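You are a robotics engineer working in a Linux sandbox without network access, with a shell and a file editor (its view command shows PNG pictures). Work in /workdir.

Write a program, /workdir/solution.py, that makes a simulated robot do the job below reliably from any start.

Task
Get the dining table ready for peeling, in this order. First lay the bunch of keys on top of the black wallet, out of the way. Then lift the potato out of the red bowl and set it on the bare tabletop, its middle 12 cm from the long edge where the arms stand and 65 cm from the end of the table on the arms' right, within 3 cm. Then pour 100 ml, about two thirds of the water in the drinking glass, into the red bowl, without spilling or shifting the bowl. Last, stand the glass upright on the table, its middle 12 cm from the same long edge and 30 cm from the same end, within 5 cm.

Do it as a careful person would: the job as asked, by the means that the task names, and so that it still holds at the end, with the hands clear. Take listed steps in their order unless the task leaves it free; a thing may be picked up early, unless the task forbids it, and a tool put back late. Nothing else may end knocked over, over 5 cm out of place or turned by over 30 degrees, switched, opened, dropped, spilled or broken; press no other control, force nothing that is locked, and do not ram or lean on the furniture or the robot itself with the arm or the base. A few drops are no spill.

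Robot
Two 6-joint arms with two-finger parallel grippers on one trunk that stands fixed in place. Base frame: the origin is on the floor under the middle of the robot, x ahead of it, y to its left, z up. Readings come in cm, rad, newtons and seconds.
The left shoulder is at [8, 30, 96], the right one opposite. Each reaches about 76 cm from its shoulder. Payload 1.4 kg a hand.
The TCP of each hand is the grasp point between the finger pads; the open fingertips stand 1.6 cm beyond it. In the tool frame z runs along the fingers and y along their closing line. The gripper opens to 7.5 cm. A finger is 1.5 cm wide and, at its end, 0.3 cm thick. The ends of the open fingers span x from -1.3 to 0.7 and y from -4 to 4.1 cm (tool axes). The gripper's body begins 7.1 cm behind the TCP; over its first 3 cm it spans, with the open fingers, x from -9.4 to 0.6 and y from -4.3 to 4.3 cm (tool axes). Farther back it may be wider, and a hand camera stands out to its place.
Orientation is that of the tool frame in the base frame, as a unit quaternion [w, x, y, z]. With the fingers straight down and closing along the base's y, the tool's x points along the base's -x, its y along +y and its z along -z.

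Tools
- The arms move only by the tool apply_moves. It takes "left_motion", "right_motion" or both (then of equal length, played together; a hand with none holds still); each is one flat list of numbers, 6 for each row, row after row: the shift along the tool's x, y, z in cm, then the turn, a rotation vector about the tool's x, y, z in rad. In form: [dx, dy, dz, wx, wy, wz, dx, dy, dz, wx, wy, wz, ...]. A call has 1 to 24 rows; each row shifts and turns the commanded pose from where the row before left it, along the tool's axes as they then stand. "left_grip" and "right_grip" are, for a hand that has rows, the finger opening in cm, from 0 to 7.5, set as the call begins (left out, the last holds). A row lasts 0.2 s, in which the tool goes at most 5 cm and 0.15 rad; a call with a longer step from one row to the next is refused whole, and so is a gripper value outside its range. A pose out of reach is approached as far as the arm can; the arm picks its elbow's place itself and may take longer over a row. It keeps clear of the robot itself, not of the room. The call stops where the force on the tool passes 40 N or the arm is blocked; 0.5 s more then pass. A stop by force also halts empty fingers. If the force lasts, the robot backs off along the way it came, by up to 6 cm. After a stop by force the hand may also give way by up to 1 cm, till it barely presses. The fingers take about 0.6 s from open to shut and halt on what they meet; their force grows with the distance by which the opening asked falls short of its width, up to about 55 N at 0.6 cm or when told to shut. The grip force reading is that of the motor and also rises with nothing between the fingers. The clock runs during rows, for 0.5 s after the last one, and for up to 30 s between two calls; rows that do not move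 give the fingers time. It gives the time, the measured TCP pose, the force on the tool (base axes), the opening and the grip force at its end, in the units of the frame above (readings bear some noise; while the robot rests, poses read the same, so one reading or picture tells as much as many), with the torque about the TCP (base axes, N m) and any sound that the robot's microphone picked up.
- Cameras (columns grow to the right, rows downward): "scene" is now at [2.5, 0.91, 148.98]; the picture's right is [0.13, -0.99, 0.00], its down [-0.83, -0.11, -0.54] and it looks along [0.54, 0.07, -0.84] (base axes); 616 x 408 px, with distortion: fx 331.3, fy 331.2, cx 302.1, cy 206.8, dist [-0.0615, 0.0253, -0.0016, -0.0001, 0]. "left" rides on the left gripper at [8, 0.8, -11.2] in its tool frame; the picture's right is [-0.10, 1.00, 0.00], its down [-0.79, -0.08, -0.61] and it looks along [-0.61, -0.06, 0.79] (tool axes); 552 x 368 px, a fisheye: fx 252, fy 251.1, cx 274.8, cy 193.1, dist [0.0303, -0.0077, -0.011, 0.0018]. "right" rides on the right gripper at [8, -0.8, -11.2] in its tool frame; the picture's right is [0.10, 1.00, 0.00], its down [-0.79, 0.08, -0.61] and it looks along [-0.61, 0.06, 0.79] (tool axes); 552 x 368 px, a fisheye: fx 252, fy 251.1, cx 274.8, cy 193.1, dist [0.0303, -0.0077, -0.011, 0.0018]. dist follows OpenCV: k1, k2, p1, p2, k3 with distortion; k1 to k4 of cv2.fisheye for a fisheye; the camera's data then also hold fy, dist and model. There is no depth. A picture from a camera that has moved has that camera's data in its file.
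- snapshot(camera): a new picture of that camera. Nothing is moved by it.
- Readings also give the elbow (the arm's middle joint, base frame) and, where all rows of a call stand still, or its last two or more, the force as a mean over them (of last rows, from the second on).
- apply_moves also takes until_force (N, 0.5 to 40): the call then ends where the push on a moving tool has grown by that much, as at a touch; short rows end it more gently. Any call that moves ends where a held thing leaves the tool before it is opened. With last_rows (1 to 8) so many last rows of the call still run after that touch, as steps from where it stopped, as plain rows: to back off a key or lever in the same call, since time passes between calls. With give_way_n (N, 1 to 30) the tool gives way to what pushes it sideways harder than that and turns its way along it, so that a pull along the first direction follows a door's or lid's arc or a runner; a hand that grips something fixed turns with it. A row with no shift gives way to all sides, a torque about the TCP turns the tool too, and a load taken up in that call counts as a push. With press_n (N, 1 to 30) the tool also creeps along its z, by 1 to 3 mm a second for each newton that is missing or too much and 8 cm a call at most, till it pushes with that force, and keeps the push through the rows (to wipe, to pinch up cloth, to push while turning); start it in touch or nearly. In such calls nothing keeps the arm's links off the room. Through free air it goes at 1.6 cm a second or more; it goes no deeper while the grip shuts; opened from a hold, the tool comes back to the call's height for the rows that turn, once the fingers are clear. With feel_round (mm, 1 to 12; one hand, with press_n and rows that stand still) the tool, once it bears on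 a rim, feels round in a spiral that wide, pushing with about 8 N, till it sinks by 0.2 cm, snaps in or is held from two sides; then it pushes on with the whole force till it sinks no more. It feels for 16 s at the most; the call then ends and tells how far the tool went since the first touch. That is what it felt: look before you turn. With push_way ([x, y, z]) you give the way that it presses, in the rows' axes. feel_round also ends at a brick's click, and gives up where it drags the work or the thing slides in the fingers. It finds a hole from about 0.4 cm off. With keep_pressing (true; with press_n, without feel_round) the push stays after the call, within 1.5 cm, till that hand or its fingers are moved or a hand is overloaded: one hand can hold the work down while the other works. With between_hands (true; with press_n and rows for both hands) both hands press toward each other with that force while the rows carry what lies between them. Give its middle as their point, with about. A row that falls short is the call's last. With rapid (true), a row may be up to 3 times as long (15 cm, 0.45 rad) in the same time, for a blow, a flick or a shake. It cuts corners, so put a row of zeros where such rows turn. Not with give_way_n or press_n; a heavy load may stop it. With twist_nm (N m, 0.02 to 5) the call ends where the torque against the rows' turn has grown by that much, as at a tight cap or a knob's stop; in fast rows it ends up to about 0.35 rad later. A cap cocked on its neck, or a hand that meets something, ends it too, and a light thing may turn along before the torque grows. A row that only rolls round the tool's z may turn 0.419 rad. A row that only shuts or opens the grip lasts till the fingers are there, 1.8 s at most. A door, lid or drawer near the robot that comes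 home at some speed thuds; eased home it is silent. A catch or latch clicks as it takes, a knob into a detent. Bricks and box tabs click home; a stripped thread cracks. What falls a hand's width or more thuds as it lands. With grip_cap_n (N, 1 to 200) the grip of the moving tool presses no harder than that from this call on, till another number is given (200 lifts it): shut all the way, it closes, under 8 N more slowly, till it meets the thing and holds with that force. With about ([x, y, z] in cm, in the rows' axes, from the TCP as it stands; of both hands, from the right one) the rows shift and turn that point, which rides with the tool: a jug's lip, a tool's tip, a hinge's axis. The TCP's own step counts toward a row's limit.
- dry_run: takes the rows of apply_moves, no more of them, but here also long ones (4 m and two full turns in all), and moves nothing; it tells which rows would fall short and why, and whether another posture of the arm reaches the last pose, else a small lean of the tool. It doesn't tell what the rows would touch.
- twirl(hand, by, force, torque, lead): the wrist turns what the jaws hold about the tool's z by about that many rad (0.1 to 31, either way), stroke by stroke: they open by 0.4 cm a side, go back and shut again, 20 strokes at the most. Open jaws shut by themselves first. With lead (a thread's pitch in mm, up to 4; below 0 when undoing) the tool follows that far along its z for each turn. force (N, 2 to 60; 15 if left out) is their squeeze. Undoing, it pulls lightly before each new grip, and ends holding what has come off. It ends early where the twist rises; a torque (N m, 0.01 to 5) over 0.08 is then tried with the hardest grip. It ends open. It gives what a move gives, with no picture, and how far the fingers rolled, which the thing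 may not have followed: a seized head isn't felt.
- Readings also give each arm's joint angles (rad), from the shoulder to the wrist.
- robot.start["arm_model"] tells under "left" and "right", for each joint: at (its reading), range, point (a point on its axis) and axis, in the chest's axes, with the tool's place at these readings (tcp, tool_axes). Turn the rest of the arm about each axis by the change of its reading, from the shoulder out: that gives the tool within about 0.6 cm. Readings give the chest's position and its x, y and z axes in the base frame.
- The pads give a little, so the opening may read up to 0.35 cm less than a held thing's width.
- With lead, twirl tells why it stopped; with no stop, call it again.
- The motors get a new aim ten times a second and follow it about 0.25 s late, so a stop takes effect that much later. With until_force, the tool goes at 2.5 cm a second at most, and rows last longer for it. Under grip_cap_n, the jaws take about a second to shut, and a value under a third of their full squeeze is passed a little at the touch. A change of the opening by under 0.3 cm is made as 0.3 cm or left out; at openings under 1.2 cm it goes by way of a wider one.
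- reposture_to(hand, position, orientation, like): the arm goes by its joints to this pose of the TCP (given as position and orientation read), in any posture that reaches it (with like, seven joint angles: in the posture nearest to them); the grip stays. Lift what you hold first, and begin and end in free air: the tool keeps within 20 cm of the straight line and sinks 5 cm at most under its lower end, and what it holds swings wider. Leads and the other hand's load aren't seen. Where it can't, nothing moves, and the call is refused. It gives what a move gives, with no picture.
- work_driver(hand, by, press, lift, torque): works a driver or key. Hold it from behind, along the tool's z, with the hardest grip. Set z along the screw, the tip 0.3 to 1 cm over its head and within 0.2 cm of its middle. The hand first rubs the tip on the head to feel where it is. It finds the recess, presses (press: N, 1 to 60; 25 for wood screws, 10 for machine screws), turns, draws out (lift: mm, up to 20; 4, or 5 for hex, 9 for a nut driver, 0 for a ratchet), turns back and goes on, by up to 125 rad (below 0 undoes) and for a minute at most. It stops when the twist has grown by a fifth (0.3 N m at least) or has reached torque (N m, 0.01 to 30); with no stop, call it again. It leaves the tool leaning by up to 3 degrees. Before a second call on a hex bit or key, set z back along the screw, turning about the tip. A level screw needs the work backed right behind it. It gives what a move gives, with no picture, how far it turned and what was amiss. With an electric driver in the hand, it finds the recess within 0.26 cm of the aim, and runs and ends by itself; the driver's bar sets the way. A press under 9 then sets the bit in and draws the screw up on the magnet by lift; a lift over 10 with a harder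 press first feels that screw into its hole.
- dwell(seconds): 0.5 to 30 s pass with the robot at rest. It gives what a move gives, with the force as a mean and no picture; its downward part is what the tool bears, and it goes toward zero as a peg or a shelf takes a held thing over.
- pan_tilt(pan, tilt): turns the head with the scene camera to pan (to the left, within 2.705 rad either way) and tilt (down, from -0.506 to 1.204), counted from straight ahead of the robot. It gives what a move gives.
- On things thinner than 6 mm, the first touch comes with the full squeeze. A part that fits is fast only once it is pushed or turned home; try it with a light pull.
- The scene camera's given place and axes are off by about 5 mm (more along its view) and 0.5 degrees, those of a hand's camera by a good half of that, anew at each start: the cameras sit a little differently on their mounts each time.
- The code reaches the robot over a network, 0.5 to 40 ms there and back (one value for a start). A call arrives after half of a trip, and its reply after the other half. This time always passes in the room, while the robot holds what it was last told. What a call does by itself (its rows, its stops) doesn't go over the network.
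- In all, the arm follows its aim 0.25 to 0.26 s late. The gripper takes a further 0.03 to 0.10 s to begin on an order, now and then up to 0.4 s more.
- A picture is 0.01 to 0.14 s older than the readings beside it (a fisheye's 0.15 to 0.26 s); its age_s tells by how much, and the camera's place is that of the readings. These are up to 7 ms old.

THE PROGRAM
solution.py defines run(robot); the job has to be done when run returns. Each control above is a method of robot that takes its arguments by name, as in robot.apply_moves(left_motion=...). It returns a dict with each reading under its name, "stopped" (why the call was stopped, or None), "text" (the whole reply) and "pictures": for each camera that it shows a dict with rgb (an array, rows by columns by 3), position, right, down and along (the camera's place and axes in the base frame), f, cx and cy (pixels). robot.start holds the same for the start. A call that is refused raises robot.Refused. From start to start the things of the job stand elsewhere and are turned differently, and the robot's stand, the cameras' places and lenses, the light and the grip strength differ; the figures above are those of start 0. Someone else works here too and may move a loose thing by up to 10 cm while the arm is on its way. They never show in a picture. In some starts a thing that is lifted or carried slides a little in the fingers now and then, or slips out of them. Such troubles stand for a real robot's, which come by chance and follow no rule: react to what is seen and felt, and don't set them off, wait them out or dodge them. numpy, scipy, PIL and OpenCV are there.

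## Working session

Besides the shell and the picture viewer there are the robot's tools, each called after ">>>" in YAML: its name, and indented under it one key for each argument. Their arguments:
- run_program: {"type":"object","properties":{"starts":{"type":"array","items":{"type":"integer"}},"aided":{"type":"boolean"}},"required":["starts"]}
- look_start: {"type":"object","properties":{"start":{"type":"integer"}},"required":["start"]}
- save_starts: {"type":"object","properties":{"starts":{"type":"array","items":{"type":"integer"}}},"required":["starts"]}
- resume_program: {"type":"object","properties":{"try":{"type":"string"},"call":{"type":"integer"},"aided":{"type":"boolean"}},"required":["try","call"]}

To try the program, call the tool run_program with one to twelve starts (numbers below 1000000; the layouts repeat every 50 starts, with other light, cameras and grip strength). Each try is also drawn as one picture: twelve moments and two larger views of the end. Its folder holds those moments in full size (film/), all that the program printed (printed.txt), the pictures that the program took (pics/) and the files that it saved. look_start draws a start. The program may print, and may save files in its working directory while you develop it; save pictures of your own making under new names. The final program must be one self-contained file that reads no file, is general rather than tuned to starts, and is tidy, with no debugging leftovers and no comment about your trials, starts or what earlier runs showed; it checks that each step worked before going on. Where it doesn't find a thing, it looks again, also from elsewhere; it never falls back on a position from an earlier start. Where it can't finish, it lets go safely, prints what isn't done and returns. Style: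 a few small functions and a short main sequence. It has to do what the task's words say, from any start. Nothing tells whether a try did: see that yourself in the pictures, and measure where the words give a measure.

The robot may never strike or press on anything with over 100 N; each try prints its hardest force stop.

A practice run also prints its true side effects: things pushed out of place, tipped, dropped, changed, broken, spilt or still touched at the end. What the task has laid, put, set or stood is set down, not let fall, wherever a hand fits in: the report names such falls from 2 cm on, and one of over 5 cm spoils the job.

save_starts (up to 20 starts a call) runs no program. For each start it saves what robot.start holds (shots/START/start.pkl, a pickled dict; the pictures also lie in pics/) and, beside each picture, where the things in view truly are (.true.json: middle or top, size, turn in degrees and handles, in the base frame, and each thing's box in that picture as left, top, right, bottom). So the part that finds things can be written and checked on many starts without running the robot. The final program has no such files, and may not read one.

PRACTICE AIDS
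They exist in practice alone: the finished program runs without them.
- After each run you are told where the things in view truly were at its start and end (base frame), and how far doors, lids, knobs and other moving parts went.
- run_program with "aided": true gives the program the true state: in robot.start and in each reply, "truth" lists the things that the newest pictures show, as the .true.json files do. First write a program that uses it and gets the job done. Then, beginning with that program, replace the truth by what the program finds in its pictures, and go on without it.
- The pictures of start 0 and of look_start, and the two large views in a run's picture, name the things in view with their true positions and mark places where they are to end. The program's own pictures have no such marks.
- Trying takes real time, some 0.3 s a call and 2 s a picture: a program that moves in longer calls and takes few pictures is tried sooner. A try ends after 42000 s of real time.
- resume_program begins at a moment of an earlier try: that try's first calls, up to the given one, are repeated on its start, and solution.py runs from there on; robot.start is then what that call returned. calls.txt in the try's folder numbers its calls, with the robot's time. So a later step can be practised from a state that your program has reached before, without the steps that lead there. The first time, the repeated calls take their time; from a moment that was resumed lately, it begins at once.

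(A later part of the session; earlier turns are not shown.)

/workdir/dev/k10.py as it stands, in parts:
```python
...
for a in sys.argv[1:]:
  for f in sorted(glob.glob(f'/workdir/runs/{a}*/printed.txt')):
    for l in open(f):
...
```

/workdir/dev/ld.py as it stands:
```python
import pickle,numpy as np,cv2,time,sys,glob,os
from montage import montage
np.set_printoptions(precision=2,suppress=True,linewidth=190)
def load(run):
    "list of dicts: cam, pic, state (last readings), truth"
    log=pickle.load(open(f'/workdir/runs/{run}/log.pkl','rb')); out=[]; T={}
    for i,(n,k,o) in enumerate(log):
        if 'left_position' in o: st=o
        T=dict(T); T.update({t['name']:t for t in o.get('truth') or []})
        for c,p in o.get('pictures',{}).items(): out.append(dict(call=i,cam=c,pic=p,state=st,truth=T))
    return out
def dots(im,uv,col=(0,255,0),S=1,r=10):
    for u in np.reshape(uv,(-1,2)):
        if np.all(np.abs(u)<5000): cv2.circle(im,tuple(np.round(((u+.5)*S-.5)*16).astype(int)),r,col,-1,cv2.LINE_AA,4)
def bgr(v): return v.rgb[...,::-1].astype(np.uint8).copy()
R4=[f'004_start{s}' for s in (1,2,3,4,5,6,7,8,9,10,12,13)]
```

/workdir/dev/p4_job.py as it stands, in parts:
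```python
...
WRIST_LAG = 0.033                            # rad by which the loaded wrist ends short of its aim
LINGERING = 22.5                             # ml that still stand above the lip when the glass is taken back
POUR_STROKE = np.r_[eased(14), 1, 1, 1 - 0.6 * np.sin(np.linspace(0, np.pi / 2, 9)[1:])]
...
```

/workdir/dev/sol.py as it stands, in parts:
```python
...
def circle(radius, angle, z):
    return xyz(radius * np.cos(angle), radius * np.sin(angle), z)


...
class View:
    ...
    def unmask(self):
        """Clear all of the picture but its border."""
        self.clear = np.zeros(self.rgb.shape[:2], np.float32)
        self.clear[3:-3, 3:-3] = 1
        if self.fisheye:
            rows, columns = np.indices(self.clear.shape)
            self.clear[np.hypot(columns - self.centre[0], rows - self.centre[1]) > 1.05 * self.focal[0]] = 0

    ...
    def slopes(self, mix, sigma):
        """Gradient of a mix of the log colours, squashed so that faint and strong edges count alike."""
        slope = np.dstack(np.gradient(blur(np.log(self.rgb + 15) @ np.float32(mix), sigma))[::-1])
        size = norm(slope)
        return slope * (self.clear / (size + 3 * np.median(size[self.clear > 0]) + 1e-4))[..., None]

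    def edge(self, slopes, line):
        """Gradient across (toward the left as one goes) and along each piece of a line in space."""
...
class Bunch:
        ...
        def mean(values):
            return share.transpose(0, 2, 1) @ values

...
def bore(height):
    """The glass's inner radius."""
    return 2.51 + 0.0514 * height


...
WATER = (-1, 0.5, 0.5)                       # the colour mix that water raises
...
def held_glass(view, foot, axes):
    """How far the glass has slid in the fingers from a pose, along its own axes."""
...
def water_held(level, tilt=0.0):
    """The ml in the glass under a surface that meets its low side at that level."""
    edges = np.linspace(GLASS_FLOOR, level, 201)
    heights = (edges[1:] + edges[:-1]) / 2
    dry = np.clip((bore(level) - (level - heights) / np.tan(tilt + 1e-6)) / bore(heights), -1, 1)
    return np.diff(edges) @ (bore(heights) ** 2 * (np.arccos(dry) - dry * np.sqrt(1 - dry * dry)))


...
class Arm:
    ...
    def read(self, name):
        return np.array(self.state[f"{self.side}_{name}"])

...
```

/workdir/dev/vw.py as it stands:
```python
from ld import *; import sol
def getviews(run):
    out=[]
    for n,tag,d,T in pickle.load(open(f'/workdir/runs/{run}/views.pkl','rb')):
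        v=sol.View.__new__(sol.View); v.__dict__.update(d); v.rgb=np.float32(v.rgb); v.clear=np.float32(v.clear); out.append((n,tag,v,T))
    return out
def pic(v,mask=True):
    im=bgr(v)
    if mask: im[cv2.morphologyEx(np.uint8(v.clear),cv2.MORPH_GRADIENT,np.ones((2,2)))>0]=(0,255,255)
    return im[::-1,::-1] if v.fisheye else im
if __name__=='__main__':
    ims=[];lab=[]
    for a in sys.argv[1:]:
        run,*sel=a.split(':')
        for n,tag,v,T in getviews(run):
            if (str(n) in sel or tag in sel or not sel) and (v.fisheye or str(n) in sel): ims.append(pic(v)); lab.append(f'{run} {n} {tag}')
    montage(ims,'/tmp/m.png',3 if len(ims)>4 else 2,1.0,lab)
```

```bash
cd /workdir/dev; cat > t9.py <<'E'
from vw import *; from sol import *
import glob,re
for a_ in sys.argv[1:]:
  for d in sorted(glob.glob(f'/workdir/runs/{a_}*')):
    run=d.split('/')[-1]
    try: V=getviews(run)
    except Exception as e: continue
    txt=open(d+'/printed.txt').read()
    P=re.findall(r'^(\d+) path \[(.*?)\] elbow (\S+)',txt,re.M)
    if not P: continue
    n0=int(P[0][0])
    H=[(n,v,T) for n,tag,v,T in V if tag=='held' and (v.hand[1]@v.load[1])[2,2]>.99]
    bef=[h for h in H if h[0]<=n0][-1]; aft=[h for h in H if h[0]>n0+6]
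    if not aft: continue
    out=[]
    for n,v,T in (bef,aft[0]):
        v.unmask(); p,A=v.hand; foot,axes=p+A@v.load[0],A@v.load[1]
        s=held_glass(v,foot,axes); foot=foot+axes@s
        sl=v.slopes(WATER,1.0); eye=axes.T@(v.place-foot); b=np.arctan2(eye[1],eye[0])
        hs=np.arange(0,10,.02); near=v.edge(sl,foot+circle(bore(hs[:,None]),b+np.linspace(-1,1,16),hs[:,None])@axes.T)[0].mean(1)
        fl=hs[hs<1.6][near[hs<1.6].argmax()]; k=hs>2; a=hs[k][near[k].argmin()]
        out.append('eye %.1f fl %.2f near %.2f (%.2f) ml %5.1f t%d'%(eye[2],fl,a,near[k].min(),water_held(a-fl+.85),T['glass']['tilt']))
    L=[(int(m[0]),float(m[1]),float(m[2])) for m in re.findall(r'^(\d+)\s+level \S+ q (\S+) ml (\S+)',txt,re.M)]
    g0=L[0][2]; g1=[l for l in L if l[0]>n0]
    print(run,P[0][1].ljust(10),P[0][2],out[0][-12:],out[1],'gauge',g0,g1[0][1:] if g1 else '',sep=' | ')
E
python3 t9.py 044 047 052 053 054
```

```text
044_start200 | 0.27 1.1   | 1.01 |  ml 120.1 t2 | eye 3.3 fl 0.84 near 2.94 (-0.40) ml  44.9 t1 | gauge | 151.3 | (0.48, 49.0)
044_start201 | 0.3 1.1    | 1.28 |  ml 122.1 t1 | eye 3.2 fl 0.88 near 3.06 (-0.43) ml  46.7 t1 | gauge | 149.2 | (0.48, 49.1)
044_start202 | 0.29 1.1   | 1.35 |  ml 123.1 t1 | eye 3.3 fl 0.84 near 3.18 (-0.38) ml  50.2 t0 | gauge | 151.4 | (0.66, 54.3)
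044_start203 | 0.21 1.1   | 1.60 |  ml 118.1 t1 | eye 3.0 fl 0.82 near 3.28 (-0.46) ml  52.9 t1 | gauge | 150.5 | (0.75, 56.9)
044_start204 | 0.22 1.1   | 1.42 |  ml 121.6 t2 | eye 3.5 fl 0.84 near 3.08 (-0.53) ml  48.0 t1 | gauge | 149.9 | (0.55, 51.8)
044_start205 | 0.21 1.1   | 1.51 |  ml 125.1 t1 | eye 3.8 fl 0.88 near 3.36 (-0.43) ml  53.4 t1 | gauge | 150.5 | (0.65, 58.0)
044_start206 | 0.12 1.1   | 1.56 |  ml 119.6 t0 | eye 3.2 fl 0.84 near 3.36 (-0.49) ml  54.3 t1 | gauge | 151.2 | (0.72, 58.8)
044_start207 | 0.21 1.1   | 1.29 |  ml 124.1 t0 | eye 3.4 fl 0.86 near 3.34 (-0.50) ml  53.4 t2 | gauge | 149.9 | (0.59, 58.4)
044_start208 | 0.11 1.1   | 1.21 |  ml 117.6 t2 | eye 3.0 fl 0.88 near 3.24 (-0.47) ml  50.7 t1 | gauge | 150.7 | (0.55, 55.5)
044_start209 | 0.3 1.1    | 1.47 |  ml 118.1 t1 | eye 2.8 fl 0.84 near 2.94 (-0.46) ml  44.9 t0 | gauge | 150.0 | (0.54, 50.5)
044_start210 | 0.29 1.1   | 1.45 |  ml 121.6 t1 | eye 3.4 fl 0.90 near 3.20 (-0.37) ml  49.3 t1 | gauge | 148.4 | (0.51, 55.4)
044_start211 | 0.3 1.1    | 1.47 |  ml 121.1 t2 | eye 3.5 fl 0.86 near 3.16 (-0.35) ml  49.3 t1 | gauge | 151.8 | (0.58, 54.0)
047_start107 | 0.22 1.1   | 1.33 |  ml 121.1 t1 | eye 3.0 fl 0.84 near 3.40 (-0.36) ml  55.2 t3 | gauge | 151.6 | (0.67, 57.5)
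047_start207 | 0.21 1.1   | 1.29 |  ml 124.6 t1 | eye 2.9 fl 0.82 near 3.26 (-0.52) ml  52.5 t3 | gauge | 150.2 | (0.74, 57.1)
047_start214 | 0.22 1.1   | 1.54 |  ml 125.6 t1 | eye 3.5 fl 0.86 near 3.58 (-0.44) ml  58.8 t3 | gauge | 148.2 | (0.74, 59.9)
047_start216 | 0.21 1.1   | 1.35 |  ml 120.6 t2 | eye 2.8 fl 0.84 near 3.04 (-0.49) ml  47.1 t3 | gauge | 150.4 | (0.5, 52.3)
047_start217 | 0.21 1.1   | 1.42 |  ml 118.1 t1 | eye 3.5 fl 0.88 near 3.16 (-0.51) ml  48.9 t0 | gauge | 150.4 | (0.58, 53.8)
047_start254 | 0.22 1.1   | 1.44 |  ml 118.1 t1 | eye 3.2 fl 0.84 near 3.14 (-0.34) ml  49.3 t1 | gauge | 150.3 | (0.58, 55.2)
047_start255 | 0.22 1.1   | 1.49 |  ml 118.6 t0 | eye 3.5 fl 0.88 near 3.40 (-0.40) ml  54.3 t2 | gauge | 151.4 | (0.61, 58.7)
047_start256 | 0.13 1.1   | 1.59 |  ml 121.1 t1 | eye 3.3 fl 0.86 near 3.30 (-0.40) ml  52.5 t1 | gauge | 150.9 | (0.59, 58.7)
047_start257 | 0.22 1.1   | 1.28 |  ml 119.1 t0 | eye 3.0 fl 0.86 near 3.30 (-0.48) ml  52.5 t2 | gauge | 150.6 | (0.76, 54.8)
047_start258 | 0.11 1.1   | 1.21 |  ml 116.1 t2 | eye 3.2 fl 0.84 near 3.36 (-0.46) ml  54.3 t2 | gauge | 151.1 | (0.75, 60.5)
047_start259 | 0.3 1.1    | 1.42 |  ml 122.1 t1 | eye 3.4 fl 0.82 near 3.26 (-0.52) ml  52.5 t4 | gauge | 150.2 | (0.69, 55.4)
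047_start260 | 0.31 1.1   | 1.44 |  ml 121.1 t1 | eye 3.1 fl 0.88 near 3.14 (-0.37) ml  48.4 t1 | gauge | 148.5 | (0.53, 52.8)
052_start207 | 0.51 0.85  | 1.05 |  ml 125.6 t1 | eye 3.1 fl 0.90 near 9.54 (-0.17) ml 209.6 t88 | gauge | 150.9 | 
052_start258 | 0.41 0.85  | 0.96 |  ml 116.1 t1 | eye 3.0 fl 0.82 near 2.88 (-0.37) ml  44.0 t1 | gauge | 151.2 | (0.52, 50.9)
052_start261 | 0.59 0.85  | 1.26 |  ml 122.1 t2 | eye 3.1 fl 0.90 near 9.26 (-0.18) ml 201.7 t88 | gauge | 151.0 | 
052_start262 | 0.49 0.95  | 1.00 |  ml 122.6 t2 | eye 3.2 fl 0.92 near 6.12 (-0.16) ml 118.1 t88 | gauge | 150.5 | 
052_start263 | 0.53 0.85  | 1.14 |  ml 158.2 t0 | eye 5.0 fl 0.84 near 2.38 (-0.33) ml  32.5 t4 | gauge | 149.6 | (0.42, 53.1)
052_start264 | 0.51 0.85  | 1.31 |  ml 117.1 t1 | eye 3.2 fl 0.92 near 2.52 (-0.12) ml  33.8 t87 | gauge | 149.8 | 
052_start265 | 0.6  0.85  | 1.21 |  ml 117.6 t0 | eye 3.2 fl 0.92 near 2.02 (-0.29) ml  23.0 t0 | gauge | 150.0 | (0.67, 55.9)
052_start266 | 0.52 0.85  | 1.16 |  ml 120.1 t2 | eye 3.2 fl 0.88 near 3.40 (-0.42) ml  54.3 t2 | gauge | 150.7 | (0.65, 57.4)
052_start267 | 0.52 0.85  | 1.24 |  ml 121.6 t1 | eye 3.5 fl 0.94 near 2.10 (-0.28) ml  24.3 t0 | gauge | 150.9 | (0.76, 99.5)
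052_start268 | 0.41 0.85  | 1.00 |  ml 119.6 t2 | eye 3.6 fl 0.82 near 9.34 (-0.33) ml 206.2 t1 | gauge | 153.8 | (0.51, 52.6)
052_start269 | 0.6  0.85  | 1.24 |  ml 119.1 t1 | eye 3.4 fl 0.96 near 9.40 (-0.20) ml 204.0 t88 | gauge | 151.2 | 
052_start300 | 0.58 0.95  | 1.14 |  ml 125.1 t1 | eye 3.6 fl 0.86 near 3.08 (-0.36) ml  47.5 t1 | gauge | 150.5 | (0.51, 51.4)
053_start207 | 0.51 0.85  | 1.03 |  ml 121.6 t1 | eye 3.3 fl 0.84 near 3.36 (-0.52) ml  54.3 t2 | gauge | 151.4 | (0.74, 58.3)
053_start258 | 0.41 0.85  | 0.95 |  ml 116.1 t3 | eye 3.2 fl 0.86 near 3.70 (-0.44) ml  61.6 t2 | gauge | 151.2 | (0.75, 69.3)
053_start263 | 0.53 0.85  | 1.12 |  ml 117.1 t1 | eye 3.0 fl 0.84 near 3.38 (-0.47) ml  54.7 t2 | gauge | 150.0 | (0.63, 59.1)
053_start267 | 0.52 0.85  | 1.25 |  ml 117.1 t1 | eye 3.1 fl 0.88 near 3.40 (-0.44) ml  54.3 t2 | gauge | 150.4 | (0.6, 55.6)
053_start301 | 0.6  0.85  | 1.11 |  ml 125.1 t1 | eye 3.2 fl 0.88 near 3.84 (-0.41) ml  64.3 t6 | gauge | 151.3 | (0.68, 64.5)
053_start302 | 0.6  0.85  | 1.15 |  ml 119.6 t1 | eye 2.9 fl 0.86 near 6.04 (-0.45) ml 117.6 t1 | gauge | 151.3 | (0.76, 149.2)
053_start303 | 0.51 0.85  | 1.49 |  ml 115.1 t0 | eye 3.0 fl 0.82 near 3.16 (-0.37) ml  50.2 t1 | gauge | 149.8 | (0.6, 56.5)
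053_start304 | 0.51 0.85  | 1.19 |  ml 118.1 t1 | eye 3.5 fl 0.90 near 3.16 (-0.47) ml  48.4 t1 | gauge | 151.0 | (0.55, 55.1)
053_start305 | 0.51 0.85  | 1.32 |  ml 119.1 t1 | eye 3.0 fl 0.84 near 3.44 (-0.45) ml  56.1 t1 | gauge | 151.0 | (0.69, 59.6)
053_start306 | 0.43 0.85  | 1.43 |  ml 122.1 t2 | eye 3.3 fl 0.86 near 3.38 (-0.49) ml  54.3 t1 | gauge | 151.2 | (0.72, 56.7)
053_start307 | 0.51 0.85  | 1.18 |  ml 121.6 t0 | eye 3.3 fl 0.86 near 3.38 (-0.41) ml  54.3 t1 | gauge | 151.7 | (0.65, 59.8)
053_start308 | 0.43 0.95  | 1.14 |  ml 111.6 t2 | eye 3.1 fl 0.86 near 3.26 (-0.28) ml  51.6 t1 | gauge | 151.1 | (0.62, 60.3)
054_start207 | 0.66 0.85  | 1.21 |  ml 119.6 t1 | eye 2.8 fl 0.82 near 3.48 (-0.47) ml  57.5 t3 | gauge | 150.7 | (0.75, 59.9)
054_start258 | 0.56 0.85  | 1.10 |  ml 115.6 t3 | eye 3.2 fl 0.86 near 3.40 (-0.40) ml  54.7 t2 | gauge | 151.6 | (0.75, 61.7)
054_start300 | 0.58 0.95  | 1.14 |  ml 118.6 t2 | eye 3.6 fl 0.88 near 2.80 (-0.29) ml  40.9 t1 | gauge | 150.5 | (0.43, 40.2)
054_start309 | 0.6  0.85  | 1.22 |  ml 119.6 t1 | eye 3.1 fl 0.84 near 3.08 (-0.31) ml  48.0 t1 | gauge | 151.5 | (0.45, 54.7)
054_start310 | 0.6  0.85  | 1.14 |  ml 118.6 t1 | eye 2.9 fl 0.84 near 3.04 (-0.33) ml  47.1 t4 | gauge | 147.8 | (0.47, 50.5)
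054_start311 | 0.59 0.85  | 1.25 |  ml 116.1 t3 | eye 3.0 fl 0.82 near 3.24 (-0.44) ml  52.0 t3 | gauge | 150.4 | (0.75, 57.5)
054_start312 | 0.49 1.1   | 1.21 |  ml 121.6 t3 | eye 3.5 fl 0.84 near 2.92 (-0.43) ml  44.4 t2 | gauge | 150.1 | (0.45, 49.1)
054_start313 | 0.52 0.85  | 1.12 |  ml 122.1 t1 | eye 3.4 fl 0.82 near 4.32 (-0.43) ml  76.9 t8 | gauge | 152.8 | (0.74, 81.5)
054_start314 | 0.52 0.85  | 1.31 |  ml 122.6 t1 | eye 3.4 fl 0.86 near 6.24 (-0.42) ml 122.6 t1 | gauge | 148.8 | (0.74, 150.1)
054_start318 | 0.57 0.85  | 1.10 |  ml 121.6 t3 | eye 3.3 fl 0.88 near 3.32 (-0.50) ml  52.5 t2 | gauge | 150.9 | (0.74, 57.0)
054_start350 | 0.72 0.95  | 1.15 |  ml 121.6 t2 | eye 3.6 fl 0.84 near 2.88 (-0.35) ml  43.5 t1 | gauge | 150.5 | (0.42, 34.8)
054_start362 | 0.64 0.95  | 1.13 |  ml 122.6 t3 | eye 3.4 fl 0.82 near 2.90 (-0.31) ml  44.4 t1 | gauge | 148.4 | (0.5, 48.7)
```

```bash
cd /workdir/dev; sed -i 's/^LINGERING = 22.5 /LINGERING = 21.0 /' p4_job.py; grep -n "^LINGERING" p4_job.py; cat p1_see.py; cat mk.sh
```

```text
422:LINGERING = 21.0                             # ml that still stand above the lip when the glass is taken back
"""Keys onto the wallet, potato onto the table, 100 ml into the bowl, glass back down.

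Lengths are in cm, in the base frame. The head camera finds the table and the things on it.
The room's straight lines in the hand cameras show how far each arm's joint readings are off,
and the hand cameras then guide the fingers over the last stretch.
"""
import collections
import contextlib
import copy
import functools

import cv2
import numpy as np
from scipy.ndimage import distance_transform_edt
from scipy.optimize import brentq, least_squares
from scipy.spatial.transform import Rotation

TOP = 79.0                                   # height of the tabletop
TABLE_DEPTH, TABLE_LENGTH, TABLE_THICK = 82.0, 140.0, 3.4
UP = np.array([0.0, 0.0, 1.0])
GREY = (1, 1, 1)                             # mixes of log red, green and blue


class Failed(Exception):
    """A step cannot be finished."""


# ---------------------------------------------------------------- geometry and search

def turn(vector):
    return Rotation.from_rotvec(vector).as_matrix()


def turn_of(matrix):
    return Rotation.from_matrix(matrix).as_rotvec()


def norm(vector):
    return np.linalg.norm(vector, axis=-1)


def xyz(x, y, z):
    return np.stack(np.broadcast_arrays(x, y, z), -1).astype(float)


def circle(radius, angle, z):
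    return xyz(radius * np.cos(angle), radius * np.sin(angle), z)


def grid(*axes):
    return np.stack(np.meshgrid(*axes, indexing="ij"), -1).reshape(-1, len(axes)).astype(float)


def best_of(score, candidates):
    """The candidate (a row) with the highest score."""
    parts = np.array_split(candidates, len(candidates) // 400 + 1)
    return candidates[np.concatenate([score(part) for part in parts]).argmax()]


def climb(score, guess, spread, rounds=20, count=200):
    """Maximise a vectorised score near a guess by the cross-entropy method."""
    random = np.random.default_rng(0)
    mean, cov = np.array(guess, float), np.diag(np.square(spread))
    for _ in range(rounds):
        tries = random.multivariate_normal(mean, cov, count)
        steps = tries[np.argsort(-score(tries))[:count // 8]] - mean
        mean, cov = mean + steps.mean(0), 0.3 * cov + 0.7 * steps.T @ steps / len(steps)
    return mean, float(score(mean[None])[0])


# ---------------------------------------------------------------- pictures

def blur(image, sigma):
    return cv2.GaussianBlur(image, (0, 0), sigma)


def sample(image, pixels):
    """Bilinear look-up at any array of (column, row); zero outside the image."""
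    flat = pixels.astype(np.float32).reshape(len(pixels), -1, 2)
    return cv2.remap(image, flat, None, cv2.INTER_LINEAR).reshape(pixels.shape[:-1] + image.shape[2:])


class View:
    """A picture, its camera, and a mask of the pixels that show the room."""

    def __init__(self, picture):
        self.rgb = picture["rgb"].astype(np.float32)
        self.place = np.array(picture["position"], float)
        self.axes = turn(turn_of(np.transpose([picture[k] for k in ("right", "down", "along")])))
        self.focal = np.float32([picture["f"], picture.get("fy", picture["f"])])
        self.centre = np.float32([picture["cx"], picture["cy"]])
        self.dist = np.float32(picture.get("dist", np.zeros(5)))
        self.fisheye = picture.get("model") == "fisheye"
        self.unmask()

    def unmask(self):
        """Clear all of the picture but its border."""
        self.clear = np.zeros(self.rgb.shape[:2], np.float32)
        self.clear[3:-3, 3:-3] = 1
        if self.fisheye:
            rows, columns = np.indices(self.clear.shape)
            self.clear[np.hypot(columns - self.centre[0], rows - self.centre[1]) > 1.05 * self.focal[0]] = 0

    def project(self, points):
        """The pixels (column, row) of points in space."""
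        x, y, z = np.moveaxis(np.float32(points - self.place) @ np.float32(self.axes), -1, 0)
        k = self.dist
        if self.fisheye:
            r = np.sqrt(x * x + y * y) + 1e-6
            angle = np.arctan2(r, z)
            a2 = np.minimum(angle * angle, 2)
            scale = angle * (1 + a2 * (k[0] + a2 * (k[1] + a2 * (k[2] + a2 * k[3])))) / r
            u, v = x * scale, y * scale
        else:
            x, y = x / np.maximum(z, 1), y / np.maximum(z, 1)
            r2 = np.minimum(x * x + y * y, 3)
            scale = 1 + r2 * (k[0] + r2 * (k[1] + r2 * k[4]))
            u = x * scale + 2 * k[2] * x * y + k[3] * (r2 + 2 * x * x)
            v = y * scale + 2 * k[3] * x * y + k[2] * (r2 + 2 * y * y)
        return np.stack([u * self.focal[0] + self.centre[0], v * self.focal[1] + self.centre[1]], -1)

    def rays(self, pixels):
        lens = np.array([[self.focal[0], 0, self.centre[0]], [0, self.focal[1], self.centre[1]], [0, 0, 1]], float)
        undistort = cv2.fisheye.undistortPoints if self.fisheye else cv2.undistortPoints
        rays = xyz(*undistort(pixels[:, None].astype(float), lens, self.dist.astype(float))[:, 0].T, 1)
        return rays / norm(rays)[:, None] @ self.axes.T

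    def hide(self, points, margin=0):
        """Mask out a convex body."""
        ahead = points[(points - self.place) @ self.axes[:, 2] > 0.5]
        if len(ahead) > 2:
            hull = cv2.convexHull(np.int32(self.project(ahead)))
            cv2.fillConvexPoly(self.clear, hull, 0)
            cv2.polylines(self.clear, [hull], True, 0, 2 * margin + 1)

    def slopes(self, mix, sigma):
        """Gradient of a mix of the log colours, squashed so that faint and strong edges count alike."""
        slope = np.dstack(np.gradient(blur(np.log(self.rgb + 15) @ np.float32(mix), sigma))[::-1])
        size = norm(slope)
        return slope * (self.clear / (size + 3 * np.median(size[self.clear > 0]) + 1e-4))[..., None]

    def edge(self, slopes, line):
        """Gradient across (toward the left as one goes) and along each piece of a line in space."""
        pixels = self.project(line)
        way = np.diff(pixels, axis=-2)
        dx, dy = np.moveaxis(way, -1, 0) / (np.sqrt(way[..., 0] ** 2 + way[..., 1] ** 2) + 1e-6)
        gx, gy = np.moveaxis(sample(slopes, pixels[..., 1:, :] - way / 2), -1, 0)
        return gx * dy - gy * dx, gx * dx + gy * dy


def edge_points(view):
    """For each edge pixel its ray, the normal of the plane through it and the camera, and a weight."""
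    slope = np.dstack(np.gradient(blur(np.sqrt(view.rgb.mean(2) + 20), 1.1))[::-1])
    size = norm(slope) + 1e-6
    way, pixels = slope / size[..., None], np.dstack(np.indices(size.shape)[::-1])
    before, after = sample(size, pixels - way), sample(size, pixels + way)
    faint = np.percentile(size[view.clear > 0], 40)
    crest = (view.clear > 0) & (size > faint) & (size > before) & (size > after)
    way, before, after, size = way[crest], before[crest], after[crest], size[crest]
    pixels = pixels[crest] + way * ((before - after) / (before + after - 2 * size) / 2)[:, None]
    rays = view.rays(pixels)
    normals = np.cross(rays, view.rays(pixels + way[:, ::-1] * [1, -1]))
    return rays, normals / norm(normals)[:, None], np.minimum(size / faint / 5, 1)


def line_sharpness(rays, normals, weights, axis, angles, width):
    """How well the edges gather into lines along one axis, for small turns about the other two."""
    b, c = (axis + 1) % 3, (axis + 2) % 3
    off_axis = 1 - rays[:, axis] ** 2
    use = (abs(normals[:, axis]) < 0.27 * np.sqrt(off_axis)) & (off_axis > 0.1)
    rays, normals, weights, off_axis = rays[use], normals[use], weights[use], off_axis[use]
    rising = normals[:, c] * rays[:, b] > normals[:, b] * rays[:, c]
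    drift = grid(angles, angles) @ (rays[:, [b, c]].T * rays[:, axis] / off_axis)
    count = int(16 / width)
    spot = (np.arctan2(rays[:, c], rays[:, b]) - drift + 4 + 8 * rising) / width
    low = spot.astype(int) + count * np.arange(len(spot))[:, None]
    votes = sum(np.bincount((low + k).ravel(), (weights * share).ravel(), count * len(spot))
                for k, share in ((0, 1 - spot % 1), (1, spot % 1)))
    votes = np.float32(votes).reshape(len(spot), count)
    peaks = np.maximum(cv2.GaussianBlur(votes, (7, 1), 1) - cv2.blur(votes, (15, 1)), 0)
    return np.moveaxis(np.square(peaks).sum(1).reshape(1, len(angles), -1), [0, 1, 2], [axis, b, c])


def true_axes(view, reach):
    """The camera's axes, turned by up to about reach degrees till the room's lines run true."""
    rays, normals, weights = edge_points(view)
    into_room = np.eye(3)
    for step, count in ((1.25, reach // 1.25), (0.4, 4), (0.1, 4)):
        angles, width = np.radians(step * np.arange(-count, count + 1)), np.radians(max(0.14, step / 4))
        total = sum(line_sharpness(rays @ into_room.T, normals @ into_room.T, weights, axis, angles, width)
                    for axis in range(3))
        into_room = turn(angles[list(np.unravel_index(total.argmax(), total.shape))]) @ into_room
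    return into_room @ view.axes


def find_table(views):
    """The near right corner of the tabletop, by its outline and the joint across its middle, and the fit."""
    deep, long = TABLE_DEPTH, TABLE_LENGTH
    ends = [((0, 8, z), (0, long - 8, z)) for z in (0, -TABLE_THICK)] + [((deep, 2, 0), (deep, long - 2, 0))]
    ends += [((8, y, 0), (deep, y, 0)) for y in (0, long / 2 - 0.4, long / 2 + 0.4, long)]
    lines = np.array([np.linspace(a, b, 50) for a, b in ends])

    def score(corners, slopes):
        edges = [view.edge(slope, lines + corners[:, None, None]) for view, slope in zip(views, slopes)]
        fit = np.mean([(abs(across) - abs(along)).mean((1, 2)) for across, along in edges], 0)
        return fit - 0.015 * (corners[:, 2] - TOP) ** 2

    coarse, fine = [[view.slopes(GREY, sigma) for view in views] for sigma in (2.0, 1.0)]
    corner = best_of(lambda c: score(c, coarse), grid(np.arange(30, 75), np.arange(-100, -40), [TOP]))
    near = grid(np.arange(-3, 3.1, 0.3), np.arange(-1.5, 1.6, 0.3), np.arange(-2, 2.1, 0.4))
    return climb(lambda c: score(c, fine), best_of(lambda c: score(c, fine), corner + near), [0.2] * 3, 10)
#!/bin/sh
cd /workdir/dev; cat p1_see.py p2_things.py p3_arm.py p4_job.py > sol.py; cat sol.py "$@" > ../solution.py; python3 -m py_compile ../solution.py
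```

```bash
cd /workdir/dev; ./mk.sh; cd ..; wc -l solution.py; awk 'length>120' solution.py | wc -l; grep -n -E "truth|pickle|open\(" solution.py; python3 -m pyflakes solution.py 2>&1 | head; cp solution.py dev/clean_055.py
```

```text
1256 solution.py
0
python3.13: No module named pyflakes
```

>>> run_program:
  starts: [20,21,22,23,24,25,26,27,28,29]
  aided: false

```text
start 20: the program ran to its end; ended at 228 s after 140 calls; force stops 0; side effects: none; picture: runs/055_start20/film.png
truly, at the start (base frame, cm): bunch of keys middle [54.0, 15.9, 79.3], turned -7.0 degrees; wallet middle [52.7, 30.9, 79.9], turned -62.0 degrees; potato middle [61.0, -18.0, 81.7], turned 180.0 degrees; dining table top [87.0, 5.0, 79.0], turned -180.0 degrees; glass middle [63.3, -31.9, 84.5], turned 98.0 degrees; bowl middle [61.0, -18.0, 82.0], turned -180.0 degrees; charging plug middle [79.8, 25.4, 79.4], turned -108.0 degrees
truly, at the end (base frame, cm): bunch of keys middle [53.2, 30.3, 81.1], turned 24.0 degrees; wallet middle [52.7, 30.9, 79.9], turned -62.0 degrees; potato middle [59.0, -0.2, 81.2], turned -150.0 degrees; dining table top [87.0, 5.0, 79.0], turned -180.0 degrees; glass middle [59.7, -35.5, 84.5], turned 73.0 degrees; bowl middle [61.0, -18.0, 82.0], turned 180.0 degrees
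The table is ready.

start 21: the program ran to its end; ended at 280 s after 165 calls; force stops 0; side effects: none; picture: runs/055_start21/film.png
truly, at the start (base frame, cm): bunch of keys middle [53.0, 6.0, 79.3], turned -104.0 degrees; wallet middle [50.4, 33.3, 79.9], turned 5.0 degrees; potato middle [61.0, -18.0, 81.7], turned 180.0 degrees; dining table top [87.0, 5.0, 79.0], turned -180.0 degrees; glass middle [71.9, -43.5, 84.5], turned 10.0 degrees; bowl middle [61.0, -18.0, 82.0], turned -180.0 degrees; charging plug middle [79.8, 25.4, 79.4], turned -108.0 degrees
truly, at the end (base frame, cm): bunch of keys middle [53.2, 34.1, 81.1], turned -170.0 degrees; wallet middle [50.5, 33.3, 79.9], turned 4.0 degrees; potato middle [58.3, 0.7, 81.2], turned -148.0 degrees; dining table top [87.0, 5.0, 79.0], turned -180.0 degrees; glass middle [58.8, -34.6, 84.5], turned 17.0 degrees; bowl middle [61.0, -18.0, 82.0], turned 180.0 degrees
Trouble: the hand does not hold the keys
The table is ready.

start 22: the program ran to its end; ended at 232 s after 139 calls; force stops 0; side effects: none; picture: runs/055_start22/film.png
truly, at the start (base frame, cm): bunch of keys middle [57.8, -1.4, 79.3], turned 136.0 degrees; wallet middle [51.1, 24.9, 79.9], turned -87.0 degrees; potato middle [61.0, -18.0, 81.7], turned 180.0 degrees; dining table top [87.0, 5.0, 79.0], turned -180.0 degrees; glass middle [52.2, -35.2, 84.5], turned -47.0 degrees; bowl middle [61.0, -18.0, 82.0], turned -180.0 degrees; charging plug middle [79.8, 25.4, 79.4], turned -108.0 degrees
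truly, at the end (base frame, cm): bunch of keys middle [52.4, 25.5, 81.1], turned -162.0 degrees; wallet middle [51.1, 24.9, 79.9], turned -87.0 degrees; potato middle [59.2, 0.7, 81.2], turned -147.0 degrees; dining table top [87.0, 5.0, 79.0], turned -180.0 degrees; glass middle [59.5, -34.5, 84.5], turned -45.0 degrees; bowl middle [61.0, -18.0, 82.0], turned 180.0 degrees
The table is ready.

start 23: the program ran to its end; ended at 237 s after 146 calls; force stops 0; side effects: none; picture: runs/055_start23/film.png
truly, at the start (base frame, cm): bunch of keys middle [58.7, 9.0, 79.3], turned -110.0 degrees; wallet middle [59.8, 34.4, 79.9], turned -168.0 degrees; potato middle [61.0, -18.0, 81.7], turned 180.0 degrees; dining table top [87.0, 5.0, 79.0], turned -180.0 degrees; glass middle [72.4, -31.9, 84.5], turned -28.0 degrees; bowl middle [61.0, -18.0, 82.0], turned -180.0 degrees; charging plug middle [79.8, 25.4, 79.4], turned -108.0 degrees
truly, at the end (base frame, cm): bunch of keys middle [60.6, 34.6, 81.1], turned -64.0 degrees; wallet middle [59.8, 34.5, 79.9], turned -168.0 degrees; potato middle [58.7, 0.2, 81.2], turned -144.0 degrees; dining table top [87.0, 5.0, 79.0], turned -180.0 degrees; glass middle [59.1, -34.6, 84.5], turned -33.0 degrees; bowl middle [61.0, -18.0, 82.0], turned 180.0 degrees
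The table is ready.

start 24: the program ran to its end; ended at 229 s after 141 calls; force stops 0; side effects: none; picture: runs/055_start24/film.png
truly, at the start (base frame, cm): bunch of keys middle [57.0, 2.2, 79.3], turned 116.0 degrees; wallet middle [52.1, 27.9, 79.9], turned 145.0 degrees; potato middle [61.0, -23.0, 81.7], turned 180.0 degrees; dining table top [87.0, 0.0, 79.0], turned -180.0 degrees; glass middle [53.4, -48.9, 84.5], turned 163.0 degrees; bowl middle [61.0, -23.0, 82.0], turned -180.0 degrees; charging plug middle [79.8, 20.4, 79.4], turned -108.0 degrees
truly, at the end (base frame, cm): bunch of keys middle [52.9, 27.9, 81.1], turned 104.0 degrees; wallet middle [52.1, 27.9, 79.9], turned 145.0 degrees; potato middle [58.8, -4.7, 81.2], turned -154.0 degrees; dining table top [87.0, 0.0, 79.0], turned -180.0 degrees; glass middle [59.0, -40.1, 84.5], turned 175.0 degrees; bowl middle [61.0, -23.0, 82.0], turned 180.0 degrees
The table is ready.

start 25: the program ran to its end; ended at 238 s after 145 calls; force stops 0; side effects: none; picture: runs/055_start25/film.png
truly, at the start (base frame, cm): bunch of keys middle [63.8, 15.5, 79.3], turned 109.0 degrees; wallet middle [57.9, 38.7, 79.9], turned 18.0 degrees; potato middle [61.0, -13.0, 81.7], turned 180.0 degrees; dining table top [87.0, 10.0, 79.0], turned -180.0 degrees; glass middle [74.3, -34.9, 84.5], turned -53.0 degrees; bowl middle [61.0, -13.0, 82.0], turned -180.0 degrees; charging plug middle [79.8, 30.4, 79.4], turned -108.0 degrees
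truly, at the end (base frame, cm): bunch of keys middle [59.7, 39.4, 81.1], turned 121.0 degrees; wallet middle [57.9, 38.7, 79.9], turned 18.0 degrees; potato middle [58.1, 4.7, 81.2], turned -142.0 degrees; dining table top [87.0, 10.0, 79.0], turned -180.0 degrees; glass middle [58.4, -30.4, 84.5], turned -51.0 degrees; bowl middle [61.0, -13.0, 82.0], turned 180.0 degrees
The table is ready.

start 26: the program ran to its end; ended at 238 s after 143 calls; force stops 0; side effects: none; picture: runs/055_start26/film.png
truly, at the start (base frame, cm): bunch of keys middle [61.1, 14.7, 79.3], turned 11.0 degrees; wallet middle [59.6, 39.0, 79.9], turned -82.0 degrees; potato middle [66.0, -13.0, 81.7], turned 180.0 degrees; dining table top [92.0, 10.0, 79.0], turned -180.0 degrees; glass middle [69.9, -38.6, 84.5], turned 56.0 degrees; bowl middle [66.0, -13.0, 82.0], turned -180.0 degrees
truly, at the end (base frame, cm): bunch of keys middle [60.0, 39.0, 81.1], turned 34.0 degrees; wallet middle [59.6, 39.0, 79.9], turned -82.0 degrees; potato middle [63.1, 5.5, 81.2], turned -147.0 degrees; dining table top [92.0, 10.0, 79.0], turned -180.0 degrees; glass middle [64.3, -29.5, 84.5], turned 68.0 degrees; bowl middle [66.0, -13.0, 82.0], turned 180.0 degrees
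The table is ready.

start 27: the program ran to its end; ended at 229 s after 138 calls; force stops 0; side effects: none; picture: runs/055_start27/film.png
truly, at the start (base frame, cm): bunch of keys middle [52.0, 10.6, 79.3], turned -60.0 degrees; wallet middle [51.4, 41.9, 79.9], turned -4.0 degrees; potato middle [61.0, -13.0, 81.7], turned 180.0 degrees; dining table top [87.0, 10.0, 79.0], turned -180.0 degrees; glass middle [50.7, -28.3, 84.5], turned -113.0 degrees; bowl middle [61.0, -13.0, 82.0], turned -180.0 degrees; charging plug middle [79.8, 30.4, 79.4], turned -108.0 degrees
truly, at the end (base frame, cm): bunch of keys middle [52.3, 42.0, 81.1], turned -53.0 degrees; wallet middle [51.6, 42.0, 79.9], turned -4.0 degrees; potato middle [58.7, 5.1, 81.2], turned -142.0 degrees; dining table top [87.0, 10.0, 79.0], turned -180.0 degrees; glass middle [59.6, -29.9, 84.5], turned -115.0 degrees; bowl middle [61.0, -13.0, 82.0], turned 180.0 degrees
The table is ready.

start 28: the program ran to its end; ended at 230 s after 142 calls; force stops 0; side effects: none; picture: runs/055_start28/film.png
truly, at the start (base frame, cm): bunch of keys middle [56.2, 7.1, 79.3], turned 144.0 degrees; wallet middle [57.3, 26.4, 79.9], turned 177.0 degrees; potato middle [66.0, -18.0, 81.7], turned 180.0 degrees; dining table top [92.0, 5.0, 79.0], turned -180.0 degrees; glass middle [62.3, -46.3, 84.5], turned 87.0 degrees; bowl middle [66.0, -18.0, 82.0], turned -180.0 degrees
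truly, at the end (base frame, cm): bunch of keys middle [58.2, 27.0, 81.1], turned -158.0 degrees; wallet middle [57.3, 26.4, 79.9], turned 177.0 degrees; potato middle [63.5, 0.1, 81.2], turned -155.0 degrees; dining table top [92.0, 5.0, 79.0], turned -180.0 degrees; glass middle [63.8, -34.8, 84.5], turned 101.0 degrees; bowl middle [66.0, -18.0, 82.0], turned -180.0 degrees
The table is ready.

start 29: the program ran to its end; ended at 240 s after 142 calls; force stops 0; side effects: none; picture: runs/055_start29/film.png
truly, at the start (base frame, cm): bunch of keys middle [64.4, 6.7, 79.3], turned 69.0 degrees; wallet middle [64.3, 31.6, 79.9], turned 97.0 degrees; potato middle [66.0, -18.0, 81.7], turned 180.0 degrees; dining table top [92.0, 5.0, 79.0], turned -180.0 degrees; glass middle [76.0, -43.1, 84.5], turned 46.0 degrees; bowl middle [66.0, -18.0, 82.0], turned -180.0 degrees
truly, at the end (base frame, cm): bunch of keys middle [65.4, 31.6, 81.1], turned 117.0 degrees; wallet middle [64.3, 31.6, 79.9], turned 97.0 degrees; potato middle [63.7, 0.7, 81.2], turned -150.0 degrees; dining table top [92.0, 5.0, 79.0], turned -180.0 degrees; glass middle [64.2, -34.3, 84.5], turned 55.0 degrees; bowl middle [66.0, -18.0, 82.0], turned -180.0 degrees
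The table is ready.
```

```bash
cd /workdir; ls runs/055_start20 runs/055_start20/pics runs/055_start20/film; cat runs/055_start20/calls.txt | tail -32; f=$(ls runs/055_start20/pics/*right.json | tail -1); cat $f; cat dev/vw.py dev/montage.py dev/cam0.py | head -90
```

```text
runs/055_start20:
calls.txt
film
film.png
pics
printed.txt
solution.py

runs/055_start20/film:
00_0s.png
01_15s.png
02_22s.png
03_49s.png
04_68s.png
05_83s.png
06_107s.png
07_128s.png
08_154s.png
09_178s.png
10_209s.png
11_228s.png

runs/055_start20/pics:
000_left.json
000_left.png
000_right.json
000_right.png
000_scene.json
000_scene.png
009_scene.json
009_scene.png
012_scene.json
012_scene.png
015_scene.json
015_scene.png
018_scene.json
018_scene.png
021_scene.json
021_scene.png
025_left.json
025_left.png
028_left.json
028_left.png
033_left.json
033_left.png
047_left.json
047_left.png
062_scene.json
062_scene.png
066_right.json
066_right.png
069_right.json
069_right.png
074_right.json
074_right.png
101_scene.json
101_scene.png
106_right.json
106_right.png
109_right.json
109_right.png
120_right.json
120_right.png
124_scene.json
124_scene.png
128_scene.json
128_scene.png
130_right.json
130_right.png
133_right.json
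133_right.png
145_right.json
145_right.png
159_right.json
159_right.png
164_scene.json
164_scene.png
109 179.0 s dwell
110 179.0 s snapshot
111 181.0 s apply_moves
112 182.1 s dwell
113 182.1 s snapshot
114 184.9 s apply_moves
115 188.3 s apply_moves
116 189.2 s apply_moves
117 194.6 s apply_moves
118 198.6 s apply_moves
119 199.6 s apply_moves
120 200.5 s apply_moves
121 203.9 s apply_moves
122 204.9 s dwell
123 204.9 s snapshot
124 206.9 s apply_moves
125 207.9 s apply_moves
126 209.0 s apply_moves
127 210.2 s apply_moves
128 211.3 s apply_moves
129 212.3 s apply_moves
130 214.0 s apply_moves
131 216.6 s apply_moves
132 217.5 s apply_moves
133 219.3 s apply_moves
134 220.3 s dwell
135 220.4 s snapshot
136 221.7 s apply_moves
137 226.2 s apply_moves
138 227.2 s pan_tilt
139 228.3 s dwell
140 228.3 s snapshot
{"position": [33.1, -32.61, 97.16], "right": [0.0671, 0.9965, -0.0509], "down": [0.1825, 0.0379, 0.9825], "along": [0.9809, -0.0752, -0.1793], "f": 252.0, "cx": 274.8, "cy": 193.1, "fy": 251.1, "dist": [0.0303, -0.0077, -0.011, 0.0018], "model": "fisheye", "age_s": 0.225}from ld import *; import sol
def getviews(run):
    out=[]
    for n,tag,d,T in pickle.load(open(f'/workdir/runs/{run}/views.pkl','rb')):
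        v=sol.View.__new__(sol.View); v.__dict__.update(d); v.rgb=np.float32(v.rgb); v.clear=np.float32(v.clear); out.append((n,tag,v,T))
    return out
def pic(v,mask=True):
    im=bgr(v)
    if mask: im[cv2.morphologyEx(np.uint8(v.clear),cv2.MORPH_GRADIENT,np.ones((2,2)))>0]=(0,255,255)
    return im[::-1,::-1] if v.fisheye else im
if __name__=='__main__':
    ims=[];lab=[]
    for a in sys.argv[1:]:
        run,*sel=a.split(':')
        for n,tag,v,T in getviews(run):
            if (str(n) in sel or tag in sel or not sel) and (v.fisheye or str(n) in sel): ims.append(pic(v)); lab.append(f'{run} {n} {tag}')
    montage(ims,'/tmp/m.png',3 if len(ims)>4 else 2,1.0,lab)
import sys, cv2, numpy as np
def montage(files, out, cols=3, scale=1.0, labels=None):
    ims=[cv2.imread(f) if isinstance(f,str) else f for f in files]
    h=max(i.shape[0] for i in ims); w=max(i.shape[1] for i in ims)
    rows=(len(ims)+cols-1)//cols
    M=np.zeros((rows*h,cols*w,3),np.uint8)
    for k,i in enumerate(ims):
        i=i.copy()
        if i.ndim==2: i=cv2.cvtColor(i,cv2.COLOR_GRAY2BGR)
        lab=labels[k] if labels else (files[k][-30:] if isinstance(files[k],str) else str(k))
        cv2.putText(i,lab,(3,14),0,0.45,(0,255,255),1)
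        M[k//cols*h:k//cols*h+i.shape[0],k%cols*w:k%cols*w+i.shape[1]]=i
    if scale!=1: M=cv2.resize(M,None,fx=scale,fy=scale,interpolation=cv2.INTER_AREA if scale<1 else cv2.INTER_CUBIC)
    cv2.imwrite(out,M)
if __name__=='__main__':
    montage(sys.argv[4:],sys.argv[1],int(sys.argv[2]),float(sys.argv[3]))
import numpy as np, cv2, pickle
from scipy.spatial.transform import Rotation as Rot
np.set_printoptions(precision=2,suppress=True,linewidth=170)
class View:
    def __init__(s,p):
        s.rgb=p['rgb']; s.pos=np.array(p['position'],float)
        s.R=Rot.from_matrix(np.array([p['right'],p['down'],p['along']]).T).as_matrix()
        s.f=np.array([p['f'],p.get('fy',p['f'])]); s.c=np.array([p['cx'],p['cy']]); s.d=np.array(p.get('dist',[0]*5)); s.fish=p.get('model')=='fisheye'
    def project(s,P):
        X=(np.asarray(P,float)-s.pos)@s.R; d=s.d
        if s.fish:
            r=np.hypot(X[...,0],X[...,1])+1e-9; t=np.arctan2(r,X[...,2]); t2=t*t
            return X[...,:2]*(t*(1+t2*(d[0]+t2*(d[1]+t2*(d[2]+t2*d[3]))))/r)[...,None]*s.f+s.c
        x,y=X[...,0]/X[...,2],X[...,1]/X[...,2]; r2=x*x+y*y; k=1+r2*(d[0]+r2*(d[1]+r2*d[4]))
        return np.stack([x*k+2*d[2]*x*y+d[3]*(r2+2*x*x),y*k+d[2]*(r2+2*y*y)+2*d[3]*x*y],-1)*s.f+s.c
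def pics(run):
    log=pickle.load(open(f'/workdir/runs/{run}/log.pkl','rb'))
    return [(i,c,p) for i,(n,k,o) in enumerate(log) for c,p in o.get('pictures',{}).items()],log
def circle(c,r,n=60):
    a=np.linspace(0,2*np.pi,n); return np.array(c)+r*np.c_[np.cos(a),np.sin(a),0*a]
def draw(im,v,P,col=(0,255,0),S=1):
    for u in v.project(P): 
        if np.all(np.abs(u)<5000): cv2.circle(im,tuple(np.round(((u+.5)*S-.5)*16).astype(int)),12,col,-1,cv2.LINE_AA,4)
```

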